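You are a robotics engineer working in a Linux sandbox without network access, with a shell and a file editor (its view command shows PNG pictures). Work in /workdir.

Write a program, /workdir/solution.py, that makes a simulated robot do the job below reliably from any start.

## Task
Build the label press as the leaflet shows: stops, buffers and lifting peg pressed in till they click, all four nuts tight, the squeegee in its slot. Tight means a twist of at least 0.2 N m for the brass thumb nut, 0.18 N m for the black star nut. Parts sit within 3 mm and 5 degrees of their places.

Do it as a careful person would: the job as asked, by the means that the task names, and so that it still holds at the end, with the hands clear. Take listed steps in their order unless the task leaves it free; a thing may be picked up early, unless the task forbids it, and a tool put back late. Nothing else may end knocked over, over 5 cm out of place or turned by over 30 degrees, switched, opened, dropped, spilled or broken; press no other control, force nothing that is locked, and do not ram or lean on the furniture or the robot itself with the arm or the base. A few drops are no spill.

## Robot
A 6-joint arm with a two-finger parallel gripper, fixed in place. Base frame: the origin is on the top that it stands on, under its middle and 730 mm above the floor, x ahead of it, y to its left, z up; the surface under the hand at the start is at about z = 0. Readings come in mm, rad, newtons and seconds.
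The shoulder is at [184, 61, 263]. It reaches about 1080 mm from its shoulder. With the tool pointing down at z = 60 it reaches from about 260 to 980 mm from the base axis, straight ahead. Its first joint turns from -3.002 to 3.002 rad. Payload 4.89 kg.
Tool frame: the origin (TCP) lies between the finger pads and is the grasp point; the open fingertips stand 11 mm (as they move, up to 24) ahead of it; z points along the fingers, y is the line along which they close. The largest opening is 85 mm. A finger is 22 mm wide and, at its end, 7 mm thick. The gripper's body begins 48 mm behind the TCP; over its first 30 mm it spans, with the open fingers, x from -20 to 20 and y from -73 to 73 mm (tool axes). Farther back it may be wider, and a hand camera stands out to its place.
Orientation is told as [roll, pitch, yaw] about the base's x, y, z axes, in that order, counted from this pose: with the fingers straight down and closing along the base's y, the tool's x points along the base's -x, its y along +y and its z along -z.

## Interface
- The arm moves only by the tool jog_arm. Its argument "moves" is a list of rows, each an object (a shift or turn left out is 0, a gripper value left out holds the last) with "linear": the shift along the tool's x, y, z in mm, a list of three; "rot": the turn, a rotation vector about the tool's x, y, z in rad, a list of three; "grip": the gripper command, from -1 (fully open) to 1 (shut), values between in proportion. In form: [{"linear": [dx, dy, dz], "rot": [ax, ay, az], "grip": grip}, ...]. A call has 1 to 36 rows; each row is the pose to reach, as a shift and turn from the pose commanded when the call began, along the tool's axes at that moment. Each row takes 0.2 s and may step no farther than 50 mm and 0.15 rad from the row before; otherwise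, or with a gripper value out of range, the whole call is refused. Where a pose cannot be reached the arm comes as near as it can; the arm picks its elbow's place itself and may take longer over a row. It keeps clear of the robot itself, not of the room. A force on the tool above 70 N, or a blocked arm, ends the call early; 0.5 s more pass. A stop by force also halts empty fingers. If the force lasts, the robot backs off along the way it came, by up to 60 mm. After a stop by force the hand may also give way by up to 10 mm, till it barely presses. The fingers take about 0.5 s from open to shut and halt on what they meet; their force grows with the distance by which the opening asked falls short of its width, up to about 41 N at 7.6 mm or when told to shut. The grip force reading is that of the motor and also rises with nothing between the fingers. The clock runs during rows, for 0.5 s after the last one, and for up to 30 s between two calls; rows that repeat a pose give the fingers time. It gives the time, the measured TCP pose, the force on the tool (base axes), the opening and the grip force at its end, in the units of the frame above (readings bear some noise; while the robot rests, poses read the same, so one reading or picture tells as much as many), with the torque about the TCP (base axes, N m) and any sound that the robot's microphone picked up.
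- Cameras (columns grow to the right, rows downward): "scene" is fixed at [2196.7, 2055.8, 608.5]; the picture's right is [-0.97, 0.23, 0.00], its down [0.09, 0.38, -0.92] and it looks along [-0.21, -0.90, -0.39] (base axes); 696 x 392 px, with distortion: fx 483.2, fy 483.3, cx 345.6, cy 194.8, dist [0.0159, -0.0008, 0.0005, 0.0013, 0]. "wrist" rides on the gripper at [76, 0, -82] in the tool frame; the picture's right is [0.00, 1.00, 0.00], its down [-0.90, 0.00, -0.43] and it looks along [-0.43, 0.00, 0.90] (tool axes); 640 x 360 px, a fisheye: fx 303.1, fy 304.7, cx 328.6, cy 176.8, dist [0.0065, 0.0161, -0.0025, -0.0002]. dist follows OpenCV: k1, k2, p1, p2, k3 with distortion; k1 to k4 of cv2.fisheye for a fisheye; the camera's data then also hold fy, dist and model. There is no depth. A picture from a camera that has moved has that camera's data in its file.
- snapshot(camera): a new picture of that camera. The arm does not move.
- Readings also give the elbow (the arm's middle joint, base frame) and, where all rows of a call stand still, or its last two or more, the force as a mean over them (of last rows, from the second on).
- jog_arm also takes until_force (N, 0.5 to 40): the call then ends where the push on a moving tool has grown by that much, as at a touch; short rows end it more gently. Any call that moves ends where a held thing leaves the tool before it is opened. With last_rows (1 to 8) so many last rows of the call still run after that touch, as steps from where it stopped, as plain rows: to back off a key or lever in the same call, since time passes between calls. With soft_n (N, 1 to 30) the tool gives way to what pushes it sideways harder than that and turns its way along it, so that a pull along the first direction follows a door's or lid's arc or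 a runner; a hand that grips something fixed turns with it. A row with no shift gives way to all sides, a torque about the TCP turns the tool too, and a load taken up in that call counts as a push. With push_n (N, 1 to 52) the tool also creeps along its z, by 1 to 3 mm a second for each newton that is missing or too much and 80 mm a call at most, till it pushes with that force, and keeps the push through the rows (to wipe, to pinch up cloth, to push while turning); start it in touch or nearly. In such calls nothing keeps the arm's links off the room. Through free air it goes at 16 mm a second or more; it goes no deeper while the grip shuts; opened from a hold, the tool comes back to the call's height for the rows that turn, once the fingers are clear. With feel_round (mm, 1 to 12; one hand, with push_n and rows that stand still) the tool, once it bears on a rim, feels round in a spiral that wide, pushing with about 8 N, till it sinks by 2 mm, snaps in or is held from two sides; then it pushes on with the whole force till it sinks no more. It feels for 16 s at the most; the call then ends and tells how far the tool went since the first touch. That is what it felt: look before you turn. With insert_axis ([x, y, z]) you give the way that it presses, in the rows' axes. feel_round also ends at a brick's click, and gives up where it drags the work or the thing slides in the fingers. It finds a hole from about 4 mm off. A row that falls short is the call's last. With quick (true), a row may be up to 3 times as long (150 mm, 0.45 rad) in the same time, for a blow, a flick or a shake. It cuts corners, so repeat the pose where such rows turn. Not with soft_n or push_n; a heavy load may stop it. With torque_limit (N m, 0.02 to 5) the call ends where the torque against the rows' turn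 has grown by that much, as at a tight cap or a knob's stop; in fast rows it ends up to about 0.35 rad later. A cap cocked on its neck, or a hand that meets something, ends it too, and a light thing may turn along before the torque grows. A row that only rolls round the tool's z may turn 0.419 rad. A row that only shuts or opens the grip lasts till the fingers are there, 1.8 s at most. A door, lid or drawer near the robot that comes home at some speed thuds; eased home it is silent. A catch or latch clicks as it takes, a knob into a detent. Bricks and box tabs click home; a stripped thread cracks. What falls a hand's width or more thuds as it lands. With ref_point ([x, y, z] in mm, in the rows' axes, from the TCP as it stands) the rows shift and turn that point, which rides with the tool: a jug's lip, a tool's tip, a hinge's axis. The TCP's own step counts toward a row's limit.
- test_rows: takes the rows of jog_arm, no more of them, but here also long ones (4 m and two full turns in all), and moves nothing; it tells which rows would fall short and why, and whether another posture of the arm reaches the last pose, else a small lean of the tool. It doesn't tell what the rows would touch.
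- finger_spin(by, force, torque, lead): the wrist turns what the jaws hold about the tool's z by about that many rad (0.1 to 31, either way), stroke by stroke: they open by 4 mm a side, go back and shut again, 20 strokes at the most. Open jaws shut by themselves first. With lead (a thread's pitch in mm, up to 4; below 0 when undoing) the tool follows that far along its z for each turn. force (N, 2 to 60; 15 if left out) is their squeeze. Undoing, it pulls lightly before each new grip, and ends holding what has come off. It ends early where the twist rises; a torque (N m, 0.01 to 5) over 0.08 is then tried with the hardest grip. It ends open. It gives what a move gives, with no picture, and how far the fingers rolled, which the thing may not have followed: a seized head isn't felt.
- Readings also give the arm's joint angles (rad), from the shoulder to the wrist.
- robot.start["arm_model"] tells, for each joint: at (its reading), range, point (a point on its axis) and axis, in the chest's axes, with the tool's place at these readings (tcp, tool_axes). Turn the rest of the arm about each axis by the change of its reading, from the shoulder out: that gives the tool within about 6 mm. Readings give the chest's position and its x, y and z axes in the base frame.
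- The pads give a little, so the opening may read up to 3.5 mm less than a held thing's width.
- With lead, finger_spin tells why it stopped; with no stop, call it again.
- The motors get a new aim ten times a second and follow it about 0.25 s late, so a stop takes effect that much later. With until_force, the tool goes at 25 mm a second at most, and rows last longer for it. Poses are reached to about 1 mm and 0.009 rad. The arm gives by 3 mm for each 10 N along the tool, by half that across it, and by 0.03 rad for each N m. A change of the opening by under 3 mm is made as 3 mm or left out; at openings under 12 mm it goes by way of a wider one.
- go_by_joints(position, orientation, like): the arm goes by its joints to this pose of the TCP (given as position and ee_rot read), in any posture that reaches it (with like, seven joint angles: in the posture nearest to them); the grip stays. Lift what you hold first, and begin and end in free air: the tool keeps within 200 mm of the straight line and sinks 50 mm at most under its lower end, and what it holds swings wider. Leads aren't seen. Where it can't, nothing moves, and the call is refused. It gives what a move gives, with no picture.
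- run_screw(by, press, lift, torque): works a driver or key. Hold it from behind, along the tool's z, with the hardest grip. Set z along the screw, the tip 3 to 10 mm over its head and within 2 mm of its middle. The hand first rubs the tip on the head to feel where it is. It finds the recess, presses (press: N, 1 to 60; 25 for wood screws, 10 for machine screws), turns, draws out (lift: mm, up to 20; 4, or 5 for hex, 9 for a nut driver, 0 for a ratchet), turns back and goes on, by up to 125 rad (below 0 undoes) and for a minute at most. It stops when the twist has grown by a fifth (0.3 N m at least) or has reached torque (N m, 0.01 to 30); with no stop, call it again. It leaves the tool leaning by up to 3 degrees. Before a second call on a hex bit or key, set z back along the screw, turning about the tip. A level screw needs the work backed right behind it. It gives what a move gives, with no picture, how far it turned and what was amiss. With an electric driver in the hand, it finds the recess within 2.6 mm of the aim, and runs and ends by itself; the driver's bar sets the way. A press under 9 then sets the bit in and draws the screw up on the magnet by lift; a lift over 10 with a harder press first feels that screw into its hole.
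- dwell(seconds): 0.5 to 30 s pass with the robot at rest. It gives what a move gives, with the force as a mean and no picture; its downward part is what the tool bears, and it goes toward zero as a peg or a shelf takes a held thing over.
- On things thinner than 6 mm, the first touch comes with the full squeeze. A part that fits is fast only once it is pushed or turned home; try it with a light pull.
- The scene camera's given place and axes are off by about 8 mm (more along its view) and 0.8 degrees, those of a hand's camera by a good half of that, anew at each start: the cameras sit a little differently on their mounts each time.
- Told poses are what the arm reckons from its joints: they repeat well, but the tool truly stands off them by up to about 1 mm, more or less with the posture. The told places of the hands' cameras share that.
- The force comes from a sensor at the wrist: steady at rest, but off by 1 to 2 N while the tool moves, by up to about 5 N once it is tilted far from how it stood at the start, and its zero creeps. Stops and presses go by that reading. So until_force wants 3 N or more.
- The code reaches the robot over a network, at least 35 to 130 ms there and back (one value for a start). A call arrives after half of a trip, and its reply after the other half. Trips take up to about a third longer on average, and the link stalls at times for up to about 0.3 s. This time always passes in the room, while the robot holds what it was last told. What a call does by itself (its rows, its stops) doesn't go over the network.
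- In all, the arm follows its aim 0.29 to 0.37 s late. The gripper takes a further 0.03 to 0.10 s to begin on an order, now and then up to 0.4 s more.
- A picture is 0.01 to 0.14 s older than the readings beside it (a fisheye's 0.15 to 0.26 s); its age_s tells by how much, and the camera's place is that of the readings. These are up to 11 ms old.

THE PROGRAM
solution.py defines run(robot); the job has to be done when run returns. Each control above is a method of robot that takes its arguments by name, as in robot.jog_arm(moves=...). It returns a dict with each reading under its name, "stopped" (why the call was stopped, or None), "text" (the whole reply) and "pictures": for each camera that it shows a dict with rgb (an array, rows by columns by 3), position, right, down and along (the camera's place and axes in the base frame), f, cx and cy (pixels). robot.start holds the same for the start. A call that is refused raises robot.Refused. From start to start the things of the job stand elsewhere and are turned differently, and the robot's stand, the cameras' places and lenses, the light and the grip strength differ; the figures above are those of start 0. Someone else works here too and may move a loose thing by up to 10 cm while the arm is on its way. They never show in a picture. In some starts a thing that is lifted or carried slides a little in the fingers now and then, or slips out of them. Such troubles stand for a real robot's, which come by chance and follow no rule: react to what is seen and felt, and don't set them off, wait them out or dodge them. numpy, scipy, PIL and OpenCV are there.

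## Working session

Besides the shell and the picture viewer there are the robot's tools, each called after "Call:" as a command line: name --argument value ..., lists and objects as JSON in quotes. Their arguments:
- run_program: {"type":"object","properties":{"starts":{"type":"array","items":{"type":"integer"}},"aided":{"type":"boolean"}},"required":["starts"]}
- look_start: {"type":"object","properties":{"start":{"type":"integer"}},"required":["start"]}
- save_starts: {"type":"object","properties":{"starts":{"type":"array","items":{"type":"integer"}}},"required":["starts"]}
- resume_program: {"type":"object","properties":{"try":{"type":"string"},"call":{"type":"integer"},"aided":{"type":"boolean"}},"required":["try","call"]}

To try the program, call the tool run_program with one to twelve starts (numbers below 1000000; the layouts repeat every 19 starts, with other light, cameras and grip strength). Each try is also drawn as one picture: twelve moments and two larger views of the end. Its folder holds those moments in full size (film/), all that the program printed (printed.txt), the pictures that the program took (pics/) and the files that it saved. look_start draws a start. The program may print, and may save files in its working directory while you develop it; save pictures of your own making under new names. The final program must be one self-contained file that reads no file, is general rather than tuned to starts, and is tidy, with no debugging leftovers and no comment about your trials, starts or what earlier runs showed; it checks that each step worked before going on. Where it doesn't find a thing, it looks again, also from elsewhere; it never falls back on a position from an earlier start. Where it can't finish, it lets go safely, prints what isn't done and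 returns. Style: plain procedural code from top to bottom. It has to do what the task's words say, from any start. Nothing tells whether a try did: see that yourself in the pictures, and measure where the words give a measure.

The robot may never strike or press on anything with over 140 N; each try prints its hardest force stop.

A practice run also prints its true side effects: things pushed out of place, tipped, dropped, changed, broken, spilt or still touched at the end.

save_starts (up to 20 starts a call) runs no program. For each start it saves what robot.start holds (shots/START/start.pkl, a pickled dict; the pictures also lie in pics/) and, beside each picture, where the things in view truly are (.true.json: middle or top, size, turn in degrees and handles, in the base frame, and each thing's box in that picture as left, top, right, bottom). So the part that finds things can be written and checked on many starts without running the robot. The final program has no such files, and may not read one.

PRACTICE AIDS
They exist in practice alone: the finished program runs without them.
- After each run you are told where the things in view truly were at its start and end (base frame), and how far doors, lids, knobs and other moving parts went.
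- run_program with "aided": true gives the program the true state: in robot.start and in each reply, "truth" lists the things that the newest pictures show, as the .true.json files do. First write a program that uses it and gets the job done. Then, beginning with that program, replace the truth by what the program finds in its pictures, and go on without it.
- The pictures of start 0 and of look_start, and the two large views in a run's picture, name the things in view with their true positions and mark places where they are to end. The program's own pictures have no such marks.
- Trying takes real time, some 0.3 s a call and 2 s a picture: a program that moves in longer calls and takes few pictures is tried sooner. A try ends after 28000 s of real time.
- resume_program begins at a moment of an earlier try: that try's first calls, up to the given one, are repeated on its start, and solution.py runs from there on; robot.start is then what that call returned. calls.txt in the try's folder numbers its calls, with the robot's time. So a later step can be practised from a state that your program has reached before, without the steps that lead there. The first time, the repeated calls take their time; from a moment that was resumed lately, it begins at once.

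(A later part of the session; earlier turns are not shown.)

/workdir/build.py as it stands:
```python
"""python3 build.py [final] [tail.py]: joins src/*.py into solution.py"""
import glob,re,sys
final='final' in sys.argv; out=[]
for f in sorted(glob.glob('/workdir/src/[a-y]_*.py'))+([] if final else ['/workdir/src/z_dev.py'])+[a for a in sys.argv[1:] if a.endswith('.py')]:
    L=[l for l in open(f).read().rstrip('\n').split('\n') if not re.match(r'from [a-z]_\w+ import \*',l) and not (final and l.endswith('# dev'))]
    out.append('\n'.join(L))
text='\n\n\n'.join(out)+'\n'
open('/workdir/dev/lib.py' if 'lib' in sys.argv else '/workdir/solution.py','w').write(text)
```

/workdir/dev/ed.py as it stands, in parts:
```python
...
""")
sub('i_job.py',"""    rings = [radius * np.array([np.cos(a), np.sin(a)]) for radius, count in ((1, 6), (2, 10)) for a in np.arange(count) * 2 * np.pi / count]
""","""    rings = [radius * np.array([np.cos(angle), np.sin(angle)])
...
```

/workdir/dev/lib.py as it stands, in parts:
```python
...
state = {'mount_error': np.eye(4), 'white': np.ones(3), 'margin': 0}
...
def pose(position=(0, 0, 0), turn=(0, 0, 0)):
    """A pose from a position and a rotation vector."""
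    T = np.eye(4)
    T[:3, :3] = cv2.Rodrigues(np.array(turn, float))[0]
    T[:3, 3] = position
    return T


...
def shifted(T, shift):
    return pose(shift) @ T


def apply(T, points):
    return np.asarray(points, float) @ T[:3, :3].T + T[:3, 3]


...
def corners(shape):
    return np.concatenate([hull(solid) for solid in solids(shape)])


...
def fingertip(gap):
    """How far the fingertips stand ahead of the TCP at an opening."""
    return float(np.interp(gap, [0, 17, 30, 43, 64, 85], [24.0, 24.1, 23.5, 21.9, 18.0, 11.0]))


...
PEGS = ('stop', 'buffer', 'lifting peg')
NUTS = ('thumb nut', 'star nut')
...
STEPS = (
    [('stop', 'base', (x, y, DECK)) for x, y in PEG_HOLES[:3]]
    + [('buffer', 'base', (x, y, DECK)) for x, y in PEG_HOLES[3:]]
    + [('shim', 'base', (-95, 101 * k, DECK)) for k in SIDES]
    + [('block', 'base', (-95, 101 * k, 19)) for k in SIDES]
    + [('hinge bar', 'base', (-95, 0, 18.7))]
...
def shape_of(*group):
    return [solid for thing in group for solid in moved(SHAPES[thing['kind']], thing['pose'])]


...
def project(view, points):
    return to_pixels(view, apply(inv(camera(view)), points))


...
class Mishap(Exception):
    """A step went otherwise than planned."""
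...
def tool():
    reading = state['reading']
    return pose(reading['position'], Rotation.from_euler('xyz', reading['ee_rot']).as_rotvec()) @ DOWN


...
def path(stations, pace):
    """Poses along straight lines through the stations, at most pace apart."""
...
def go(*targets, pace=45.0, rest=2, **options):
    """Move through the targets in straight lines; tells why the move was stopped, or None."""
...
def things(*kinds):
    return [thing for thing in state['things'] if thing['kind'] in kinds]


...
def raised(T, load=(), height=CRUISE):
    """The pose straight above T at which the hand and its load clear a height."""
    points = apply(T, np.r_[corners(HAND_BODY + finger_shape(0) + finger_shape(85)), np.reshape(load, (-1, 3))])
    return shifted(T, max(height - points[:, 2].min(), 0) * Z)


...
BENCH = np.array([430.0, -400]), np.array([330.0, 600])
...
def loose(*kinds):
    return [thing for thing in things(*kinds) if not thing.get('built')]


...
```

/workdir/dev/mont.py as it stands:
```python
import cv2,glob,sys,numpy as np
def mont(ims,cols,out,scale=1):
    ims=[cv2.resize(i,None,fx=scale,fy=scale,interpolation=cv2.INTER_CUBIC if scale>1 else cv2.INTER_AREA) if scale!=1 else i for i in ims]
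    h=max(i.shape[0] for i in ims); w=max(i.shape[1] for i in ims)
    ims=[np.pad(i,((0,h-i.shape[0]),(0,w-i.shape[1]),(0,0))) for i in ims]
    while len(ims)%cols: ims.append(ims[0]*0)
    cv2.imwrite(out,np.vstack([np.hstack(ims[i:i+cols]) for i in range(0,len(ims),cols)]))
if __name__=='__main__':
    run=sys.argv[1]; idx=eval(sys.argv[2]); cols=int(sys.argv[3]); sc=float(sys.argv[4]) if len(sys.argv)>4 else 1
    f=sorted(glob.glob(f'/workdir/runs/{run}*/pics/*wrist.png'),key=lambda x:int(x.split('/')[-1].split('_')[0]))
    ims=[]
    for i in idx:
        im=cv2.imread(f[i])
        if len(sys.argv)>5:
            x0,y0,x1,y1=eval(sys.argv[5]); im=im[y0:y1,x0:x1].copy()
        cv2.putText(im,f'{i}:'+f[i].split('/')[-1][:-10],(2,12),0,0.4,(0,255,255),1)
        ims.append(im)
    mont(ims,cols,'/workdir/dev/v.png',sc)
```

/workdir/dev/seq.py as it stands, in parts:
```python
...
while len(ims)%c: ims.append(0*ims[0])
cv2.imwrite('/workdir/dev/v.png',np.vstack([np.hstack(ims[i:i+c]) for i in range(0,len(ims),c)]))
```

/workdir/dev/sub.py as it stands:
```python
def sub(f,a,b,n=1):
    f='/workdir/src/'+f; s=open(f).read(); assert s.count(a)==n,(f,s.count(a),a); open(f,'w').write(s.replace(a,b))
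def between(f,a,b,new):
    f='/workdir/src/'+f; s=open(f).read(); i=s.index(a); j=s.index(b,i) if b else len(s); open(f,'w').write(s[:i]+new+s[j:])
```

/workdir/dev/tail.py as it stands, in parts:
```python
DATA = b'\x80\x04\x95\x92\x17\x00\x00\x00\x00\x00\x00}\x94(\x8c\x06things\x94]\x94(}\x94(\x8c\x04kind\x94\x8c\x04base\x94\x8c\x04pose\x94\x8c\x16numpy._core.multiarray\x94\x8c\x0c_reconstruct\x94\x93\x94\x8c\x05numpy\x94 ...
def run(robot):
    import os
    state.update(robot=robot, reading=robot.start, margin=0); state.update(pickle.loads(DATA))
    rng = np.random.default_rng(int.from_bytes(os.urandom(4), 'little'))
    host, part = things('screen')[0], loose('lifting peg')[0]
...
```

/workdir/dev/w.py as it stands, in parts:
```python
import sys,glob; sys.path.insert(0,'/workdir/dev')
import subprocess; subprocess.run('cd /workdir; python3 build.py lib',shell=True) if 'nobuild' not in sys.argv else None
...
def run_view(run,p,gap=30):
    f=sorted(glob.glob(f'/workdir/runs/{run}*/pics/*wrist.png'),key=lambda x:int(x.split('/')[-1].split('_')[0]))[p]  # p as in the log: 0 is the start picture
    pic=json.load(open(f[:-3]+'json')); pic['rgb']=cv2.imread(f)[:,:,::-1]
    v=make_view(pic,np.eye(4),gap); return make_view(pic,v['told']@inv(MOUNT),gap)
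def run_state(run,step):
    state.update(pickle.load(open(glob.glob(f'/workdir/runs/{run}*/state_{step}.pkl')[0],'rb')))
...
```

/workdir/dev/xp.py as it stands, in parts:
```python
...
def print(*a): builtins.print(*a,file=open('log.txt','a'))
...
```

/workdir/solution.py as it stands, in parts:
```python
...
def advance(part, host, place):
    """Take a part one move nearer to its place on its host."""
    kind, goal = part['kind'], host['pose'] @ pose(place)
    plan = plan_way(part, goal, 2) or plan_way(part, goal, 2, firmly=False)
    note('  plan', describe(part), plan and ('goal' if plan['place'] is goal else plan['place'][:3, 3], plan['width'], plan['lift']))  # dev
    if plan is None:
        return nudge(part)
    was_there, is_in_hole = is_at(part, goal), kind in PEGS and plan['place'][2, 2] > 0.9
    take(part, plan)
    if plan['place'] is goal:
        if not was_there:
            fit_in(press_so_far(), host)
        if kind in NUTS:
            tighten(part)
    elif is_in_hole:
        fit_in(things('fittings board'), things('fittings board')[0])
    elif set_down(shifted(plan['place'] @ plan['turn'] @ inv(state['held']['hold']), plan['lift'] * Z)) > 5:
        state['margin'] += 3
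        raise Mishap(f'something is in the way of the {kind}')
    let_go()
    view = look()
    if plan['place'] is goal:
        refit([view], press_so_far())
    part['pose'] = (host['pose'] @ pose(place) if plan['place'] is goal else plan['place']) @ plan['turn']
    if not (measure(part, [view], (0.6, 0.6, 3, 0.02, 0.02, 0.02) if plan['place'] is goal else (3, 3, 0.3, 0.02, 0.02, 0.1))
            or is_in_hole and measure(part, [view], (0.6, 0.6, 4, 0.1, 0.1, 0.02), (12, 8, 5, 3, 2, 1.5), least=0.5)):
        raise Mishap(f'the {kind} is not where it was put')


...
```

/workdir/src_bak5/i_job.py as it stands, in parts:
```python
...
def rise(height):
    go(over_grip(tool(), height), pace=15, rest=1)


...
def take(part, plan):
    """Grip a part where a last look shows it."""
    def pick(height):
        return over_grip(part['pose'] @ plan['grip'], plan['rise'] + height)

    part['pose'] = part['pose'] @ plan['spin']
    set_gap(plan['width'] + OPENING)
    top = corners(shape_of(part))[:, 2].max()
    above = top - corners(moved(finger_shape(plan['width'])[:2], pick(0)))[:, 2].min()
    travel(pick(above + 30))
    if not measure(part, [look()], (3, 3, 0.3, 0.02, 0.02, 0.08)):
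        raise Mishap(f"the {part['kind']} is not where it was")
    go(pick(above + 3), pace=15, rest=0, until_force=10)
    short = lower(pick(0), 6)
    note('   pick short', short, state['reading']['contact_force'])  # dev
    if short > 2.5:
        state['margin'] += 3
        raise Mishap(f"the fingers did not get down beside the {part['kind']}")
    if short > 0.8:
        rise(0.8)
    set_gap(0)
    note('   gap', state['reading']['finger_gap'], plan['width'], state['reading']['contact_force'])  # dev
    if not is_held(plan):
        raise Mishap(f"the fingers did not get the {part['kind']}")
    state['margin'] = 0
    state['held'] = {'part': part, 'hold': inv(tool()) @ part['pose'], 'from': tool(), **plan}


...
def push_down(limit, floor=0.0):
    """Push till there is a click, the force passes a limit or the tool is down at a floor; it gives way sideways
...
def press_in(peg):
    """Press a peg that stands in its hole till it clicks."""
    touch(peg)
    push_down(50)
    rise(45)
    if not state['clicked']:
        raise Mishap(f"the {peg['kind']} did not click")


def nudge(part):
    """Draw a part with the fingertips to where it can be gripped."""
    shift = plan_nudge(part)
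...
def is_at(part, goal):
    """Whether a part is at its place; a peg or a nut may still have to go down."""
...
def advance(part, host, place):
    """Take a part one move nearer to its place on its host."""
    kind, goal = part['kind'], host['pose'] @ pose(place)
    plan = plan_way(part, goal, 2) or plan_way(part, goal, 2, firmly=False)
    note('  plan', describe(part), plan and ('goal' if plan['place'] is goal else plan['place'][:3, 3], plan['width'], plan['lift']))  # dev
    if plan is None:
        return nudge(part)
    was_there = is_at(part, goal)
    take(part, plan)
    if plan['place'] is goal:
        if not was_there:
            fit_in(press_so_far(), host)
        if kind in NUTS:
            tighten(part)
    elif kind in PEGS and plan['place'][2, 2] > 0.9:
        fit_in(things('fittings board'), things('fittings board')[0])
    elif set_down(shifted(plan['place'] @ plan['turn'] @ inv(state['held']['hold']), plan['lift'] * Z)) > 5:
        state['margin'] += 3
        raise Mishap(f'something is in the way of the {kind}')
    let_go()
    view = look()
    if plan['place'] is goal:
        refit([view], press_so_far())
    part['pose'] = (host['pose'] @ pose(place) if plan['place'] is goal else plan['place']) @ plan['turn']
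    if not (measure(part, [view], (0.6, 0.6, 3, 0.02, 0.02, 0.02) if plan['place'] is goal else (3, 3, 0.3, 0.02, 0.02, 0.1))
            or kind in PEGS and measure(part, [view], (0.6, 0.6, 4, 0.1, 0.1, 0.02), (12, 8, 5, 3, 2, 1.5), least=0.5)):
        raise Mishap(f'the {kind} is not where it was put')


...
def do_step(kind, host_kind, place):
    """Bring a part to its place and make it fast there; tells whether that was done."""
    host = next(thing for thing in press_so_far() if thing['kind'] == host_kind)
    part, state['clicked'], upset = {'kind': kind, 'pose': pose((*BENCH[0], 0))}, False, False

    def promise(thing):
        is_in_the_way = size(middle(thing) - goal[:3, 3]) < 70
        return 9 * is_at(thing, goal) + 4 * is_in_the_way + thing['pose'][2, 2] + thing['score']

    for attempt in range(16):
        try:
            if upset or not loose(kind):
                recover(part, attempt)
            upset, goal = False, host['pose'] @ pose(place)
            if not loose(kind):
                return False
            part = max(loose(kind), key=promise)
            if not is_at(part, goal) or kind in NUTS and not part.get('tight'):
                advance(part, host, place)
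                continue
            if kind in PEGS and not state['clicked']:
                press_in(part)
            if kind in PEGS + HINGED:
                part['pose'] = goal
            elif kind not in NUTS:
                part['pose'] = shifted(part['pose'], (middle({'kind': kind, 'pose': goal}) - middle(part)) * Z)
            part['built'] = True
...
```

```bash
cd /workdir; python3 - <<'E'
import sys; sys.argv.append('nobuild'); sys.path.insert(0,'/workdir/dev')
from w import *
run_state('063_start249',2)
goal=things('base')[0]['pose']@pose((30,-53,14)); print(goal[:3,3])
ims=[]
for p in (43,44,45,47,48,58):
    v=run_view('063_start249',p); u=project(v,goal[:3,3]+8*Z).astype(int)
    im=np.clip(v['rgb'],0,255).astype(np.uint8)[:,:,::-1]; im=cv2.copyMakeBorder(im,50,50,50,50,0)
    im=cv2.resize(im[u[1]:u[1]+100,u[0]:u[0]+100],None,fx=2.5,fy=2.5,interpolation=cv2.INTER_CUBIC); cv2.putText(im,str(p),(3,14),0,0.5,(0,255,255),1); ims.append(im)
cv2.imwrite('/workdir/dev/v.png',np.hstack(ims))
E
echo; grep -h "felt\|fit_in 0" runs/0[456]*/log.txt | grep -B1 "  felt" | grep -v "^--" | paste - - | sed 's/.*left \([-0-9.]*\) depth \([-0-9.]*\).*felt/\1 \2/' | awk '$1<12' | head -70
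```

```text
[ 437.66 -372.05   14.27]

9.17 -0.7 [-0.17  3.37  3.37] [-0.9, -0.2, 0.8]
6.88 -0.7 [-0.48  0.57  1.18] [0.5, -0.6, 2.3]
7.71 -0.7 [0.77 0.87 5.61] [-0.6, -0.6, 2.1]
8.61 -0.7 [0.48 1.55 3.71] [-0.9, -0.3, 1.5]
7.34 -0.7 [-0.18 -2.76  4.84] [1.5, -0.7, -0.1]
8.32 -0.7 [-3.75  3.19  6.12] [-7.7, -3.6, 9.3]
6.22 -0.7 [ 1.83 -0.96 -1.88] [0.2, 0.6, 1.6]
5.73 5.11 [2.12 4.71 0.43] [-0.5, -1.1, -0.2]
7.52 -0.7 [-0.38  1.89  6.52] [0.5, -1.0, 2.3]
9.08 -0.7 [-1.34  2.11  7.08] [-0.5, -0.7, 1.8]
9.22 -0.7 [ 1.6  -2.12  7.32] [0.1, 5.1, 7.5]
6.49 -0.7 [-0.42 -0.13  1.09] [0.3, 0.8, 2.1]
9.06 -0.7 [-0.84  0.38  2.86] [0.0, -0.4, 1.4]
7.13 4.63 [0.38 0.88 2.23] [-15.3, -4.1, 9.6]
8.65 -0.7 [0.44 0.96 4.95] [-0.9, -0.2, 0.3]
7.95 -0.7 [-0.77  0.39  1.65] [0.3, -0.5, 2.4]
8.51 4.1 [-0.49 -1.05  2.61] [1.4, -1.6, 3.4]
7.23 -0.7 [ 0.28 -0.91  5.13] [2.1, -2.0, 0.7]
8.08 -0.7 [1.07 0.13 3.98] [-4.9, 1.0, 0.7]
8.45 -0.7 [-1.01 -0.88  3.15] [-0.1, 2.7, 5.0]
9.39 -0.7 [ 0.18 -1.38  7.69] [1.1, 0.7, 2.5]
7.97 -0.7 [-0.55 -2.09  4.97] [-0.6, -1.3, 2.9]
6.85 -0.7 [-0.63 -1.44  3.35] [-4.0, 5.1, 7.7]
11.5 -0.7 [-2.11 -0.28  4.51] [0.6, 1.1, 0.2]
7.6 -0.7 [0.91 1.69 4.4 ] [-0.6, -1.3, -0.1]
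8.33 -0.7 [-0.78 -1.94  3.73] [0.5, 2.2, 0.6]
8.83 -0.7 [0.47 1.66 6.93] [6.0, 8.7, 8.3]
7.27 -0.7 [ 0.74 -1.38  0.07] [-1.6, 1.3, 1.9]
6.59 -0.7 [ 0.42 -1.33 -0.71] [-0.9, -0.2, 0.9]
9.25 -0.7 [1.01 1.02 4.65] [-0.8, 1.2, 0.5]
7.45 -0.7 [0.1  0.74 4.15] [-1.3, 0.7, 1.3]
8.64 -0.7 [-1.2  -1.75  5.54] [0.9, -0.4, 0.6]
8.4 -0.7 [ 0.95 -1.1   5.3 ] [1.7, -0.7, 0.9]
8.76 -0.7 [-0.42  1.18  2.36] [-1.1, -0.5, 0.3]
9.31 -0.7 [-2.14 -0.99  4.91] [1.3, -0.2, 0.7]
7.02 4.57 [-1.27 -6.27  3.82] [2.6, 2.0, 1.5]
9.62 -0.7 [0.8  1.   4.82] [0.1, -1.0, 0.5]
5.97 4.29 [ 0.48 -0.25  2.27] [-6.8, 0.5, 9.8]
7.87 -0.7 [0.65 2.13 3.87] [1.6, 0.3, 4.5]
7.65 -0.7 [-1.43 -2.22  7.45] [1.6, -3.6, 3.3]
7.65 -0.7 [-0.6   0.22  4.45] [-0.8, -5.6, 3.0]
7.71 -0.7 [-0.85 -2.48  6.81] [2.0, -1.9, 2.1]
5.98 5.19 [-0.29 -7.56  4.08] [-8.0, 0.0, 9.2]
7.44 -0.7 [-7.66  3.37  6.24] [4.2, -7.0, 7.3]
7.24 -0.7 [-4.89 -0.63  5.84] [2.6, 2.2, 9.2]
10.28 -0.7 [ 2.28 -1.45  3.88] [-0.9, 0.5, 1.9]
9.02 -0.7 [ 3.   -0.99  8.02] [-0.1, -1.9, 2.9]
```

View /workdir/dev/v.png

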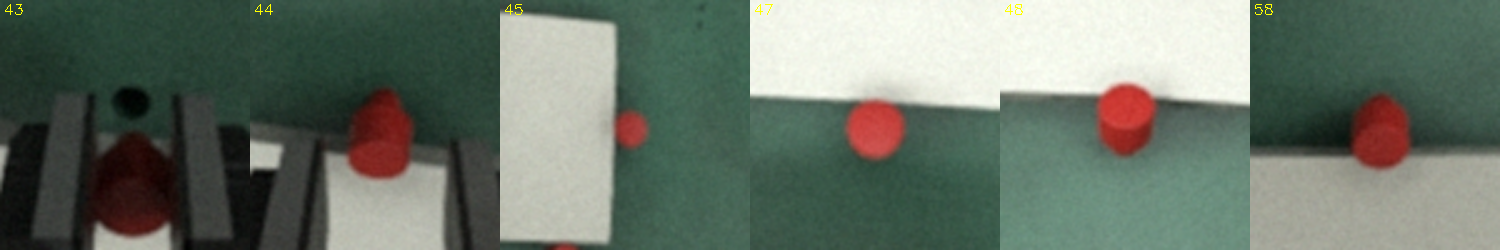

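```bash
cd /workdir; python3 - <<'E'
import sys
sys.path.insert(0,'/workdir/dev')
from sub import *
sub('i_job.py','''    push_down(50)
    rise(45)
    if not state['clicked']:
        raise Mishap(f"the {peg['kind']} did not click")
''','''    push_down(50)
    felt_top = apply(tool(), fingertip(0) * Z)[2]
    rise(45)
    if not state['clicked']:
        state['vain_presses'] += 1
        peg['pose'] = shifted(peg['pose'], (felt_top - corners(shape_of(peg))[:, 2].max()) * Z)
        raise Mishap(f"the {peg['kind']} did not click")
''')
sub('i_job.py',"""    state['margin'] = 0
    state['held'] = {""","""    state.update(margin=0, vain_presses=0)
    state['held'] = {""")
sub('i_job.py',"""    was_there, is_in_hole = is_at(part, goal), kind in PEGS and plan['place'][2, 2] > 0.9
""","""    is_on_stud, is_in_hole = kind in NUTS and is_at(part, goal), kind in PEGS and plan['place'][2, 2] > 0.9
""")
sub('i_job.py',"        if not was_there:\n","        if not is_on_stud:\n")
sub('i_job.py',"""    part, state['clicked'], upset = {'kind': kind, 'pose': pose((*BENCH[0], 0))}, False, False
""","""    part, upset = {'kind': kind, 'pose': pose((*BENCH[0], 0))}, False
    state.update(clicked=False, vain_presses=0)
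""")
sub('i_job.py',"""            if not is_at(part, goal) or kind in NUTS and not part.get('tight'):
""","""            is_jammed = state['vain_presses'] > 1
            if not is_at(part, goal) or is_jammed or kind in NUTS and not part.get('tight'):
""")
E
cat > dev/mkexp.py <<'E'
import sys,pickle,subprocess
run,body,step=sys.argv[1],open(sys.argv[2]).read(),(sys.argv[3] if len(sys.argv)>3 else '18')
data=open(f'/workdir/runs/{run}/state_{step}.pkl','rb').read()
open('/workdir/dev/tail.py','w').write(f'DATA = {data!r}\n'+body)
subprocess.run('cd /workdir; python3 build.py dev/tail.py',shell=True)
E
cat > dev/exp2.txt <<'E'
def run(robot):
    state.update(robot=robot, reading=robot.start, margin=0); state.update(pickle.loads(DATA))
    loose('stop')[0]['pose'] = things('base')[0]['pose'] @ pose((30, -53, 16))
    print('DONE', do_step(*STEPS[2]))
    go(raised(tool(), height=150), pace=20)
E
python3 dev/mkexp.py 063_start249 dev/exp2.txt 2; sed -n 215,224p runs/063_start249/calls.txt | tr '\n' ';'
```

```text
215 417.1 s snapshot;216 418.9 s jog_arm;217 419.0 s snapshot;218 420.9 s jog_arm;219 421.0 s snapshot;220 442.0 s jog_arm;221 446.3 s jog_arm;222 447.9 s jog_arm;223 449.0 s jog_arm;224 450.3 s jog_arm;
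```

Call:
resume_program --try "063_start249" --call 219

```text
start 249: the program ran to its end; ended at 1159 s after 473 calls; force stops 3, the hardest at 70 N; side effects: none; picture: runs/064_start249/film.png
truly, at the start (base frame, mm): press base middle [466.0, -426.0, 26.0], turned -91.0 degrees; blue shim middle [416.0, -229.0, 20.0], turned 90.0 degrees; white bearing block middle [329.0, -194.0, 16.0], turned -180.0 degrees; keeper plate middle [416.0, -109.0, 21.0], turned 90.0 degrees; blue shim middle [416.0, -169.0, 20.0], turned 90.0 degrees; white bearing block middle [323.0, -107.0, 16.0], turned -67.0 degrees; keeper plate middle [416.0, -49.0, 21.0], turned 90.0 degrees; hinge bar middle [523.0, -728.0, 31.0], turned 91.0 degrees; label screen middle [346.0, -859.0, 18.0], turned -41.0 degrees; orange clamp strip middle [590.0, -727.0, 21.0], turned 91.0 degrees; small squeegee middle [387.0, -699.0, 38.0], turned -102.0 degrees; red lay stop middle [398.0, -264.0, 16.0], turned 172.0 degrees; red lay stop middle [530.0, -101.0, 16.0], turned 47.0 degrees; red lay stop middle [342.0, -247.0, 16.0], turned -163.0 degrees; black buffer middle [562.0, -160.0, 23.0], turned -65.0 degrees; black buffer middle [490.0, -108.0, 18.0], turned 70.0 degrees
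truly, at the end (base frame, mm): press base middle [466.0, -426.0, 26.0], turned -91.0 degrees; blue shim middle [416.0, -229.0, 20.0], turned 90.0 degrees; white bearing block middle [329.0, -194.0, 16.0], turned -180.0 degrees; keeper plate middle [416.0, -109.0, 21.0], turned 90.0 degrees; blue shim middle [416.0, -169.0, 20.0], turned 90.0 degrees; white bearing block middle [323.0, -107.0, 16.0], turned -67.0 degrees; keeper plate middle [416.0, -49.0, 21.0], turned 90.0 degrees; hinge bar middle [523.0, -728.0, 31.0], turned 91.0 degrees; label screen middle [346.0, -859.0, 18.0], turned -41.0 degrees; orange clamp strip middle [590.0, -727.0, 21.0], turned 91.0 degrees; small squeegee middle [387.0, -699.0, 38.0], turned -102.0 degrees; red lay stop middle [437.0, -372.0, 15.0], turned -48.0 degrees; red lay stop middle [495.0, -401.0, 15.0], turned -25.0 degrees; red lay stop middle [494.0, -451.0, 15.0], turned 82.0 degrees; black buffer middle [562.0, -160.0, 23.0], turned -65.0 degrees; black buffer middle [491.0, -109.0, 18.0], turned -12.0 degrees
stop: the stop did not click
stop: the stop did not click
stop: the stop is not where it was put
stop: the stop did not click
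stop: the stop did not click
stop: the stop is not where it was put
stop: the stop did not click
stop: the stop does not go in
stop: the stop did not click
stop: the stop did not click
stop: the stop did not click
stop: the stop did not click
DONE True
```

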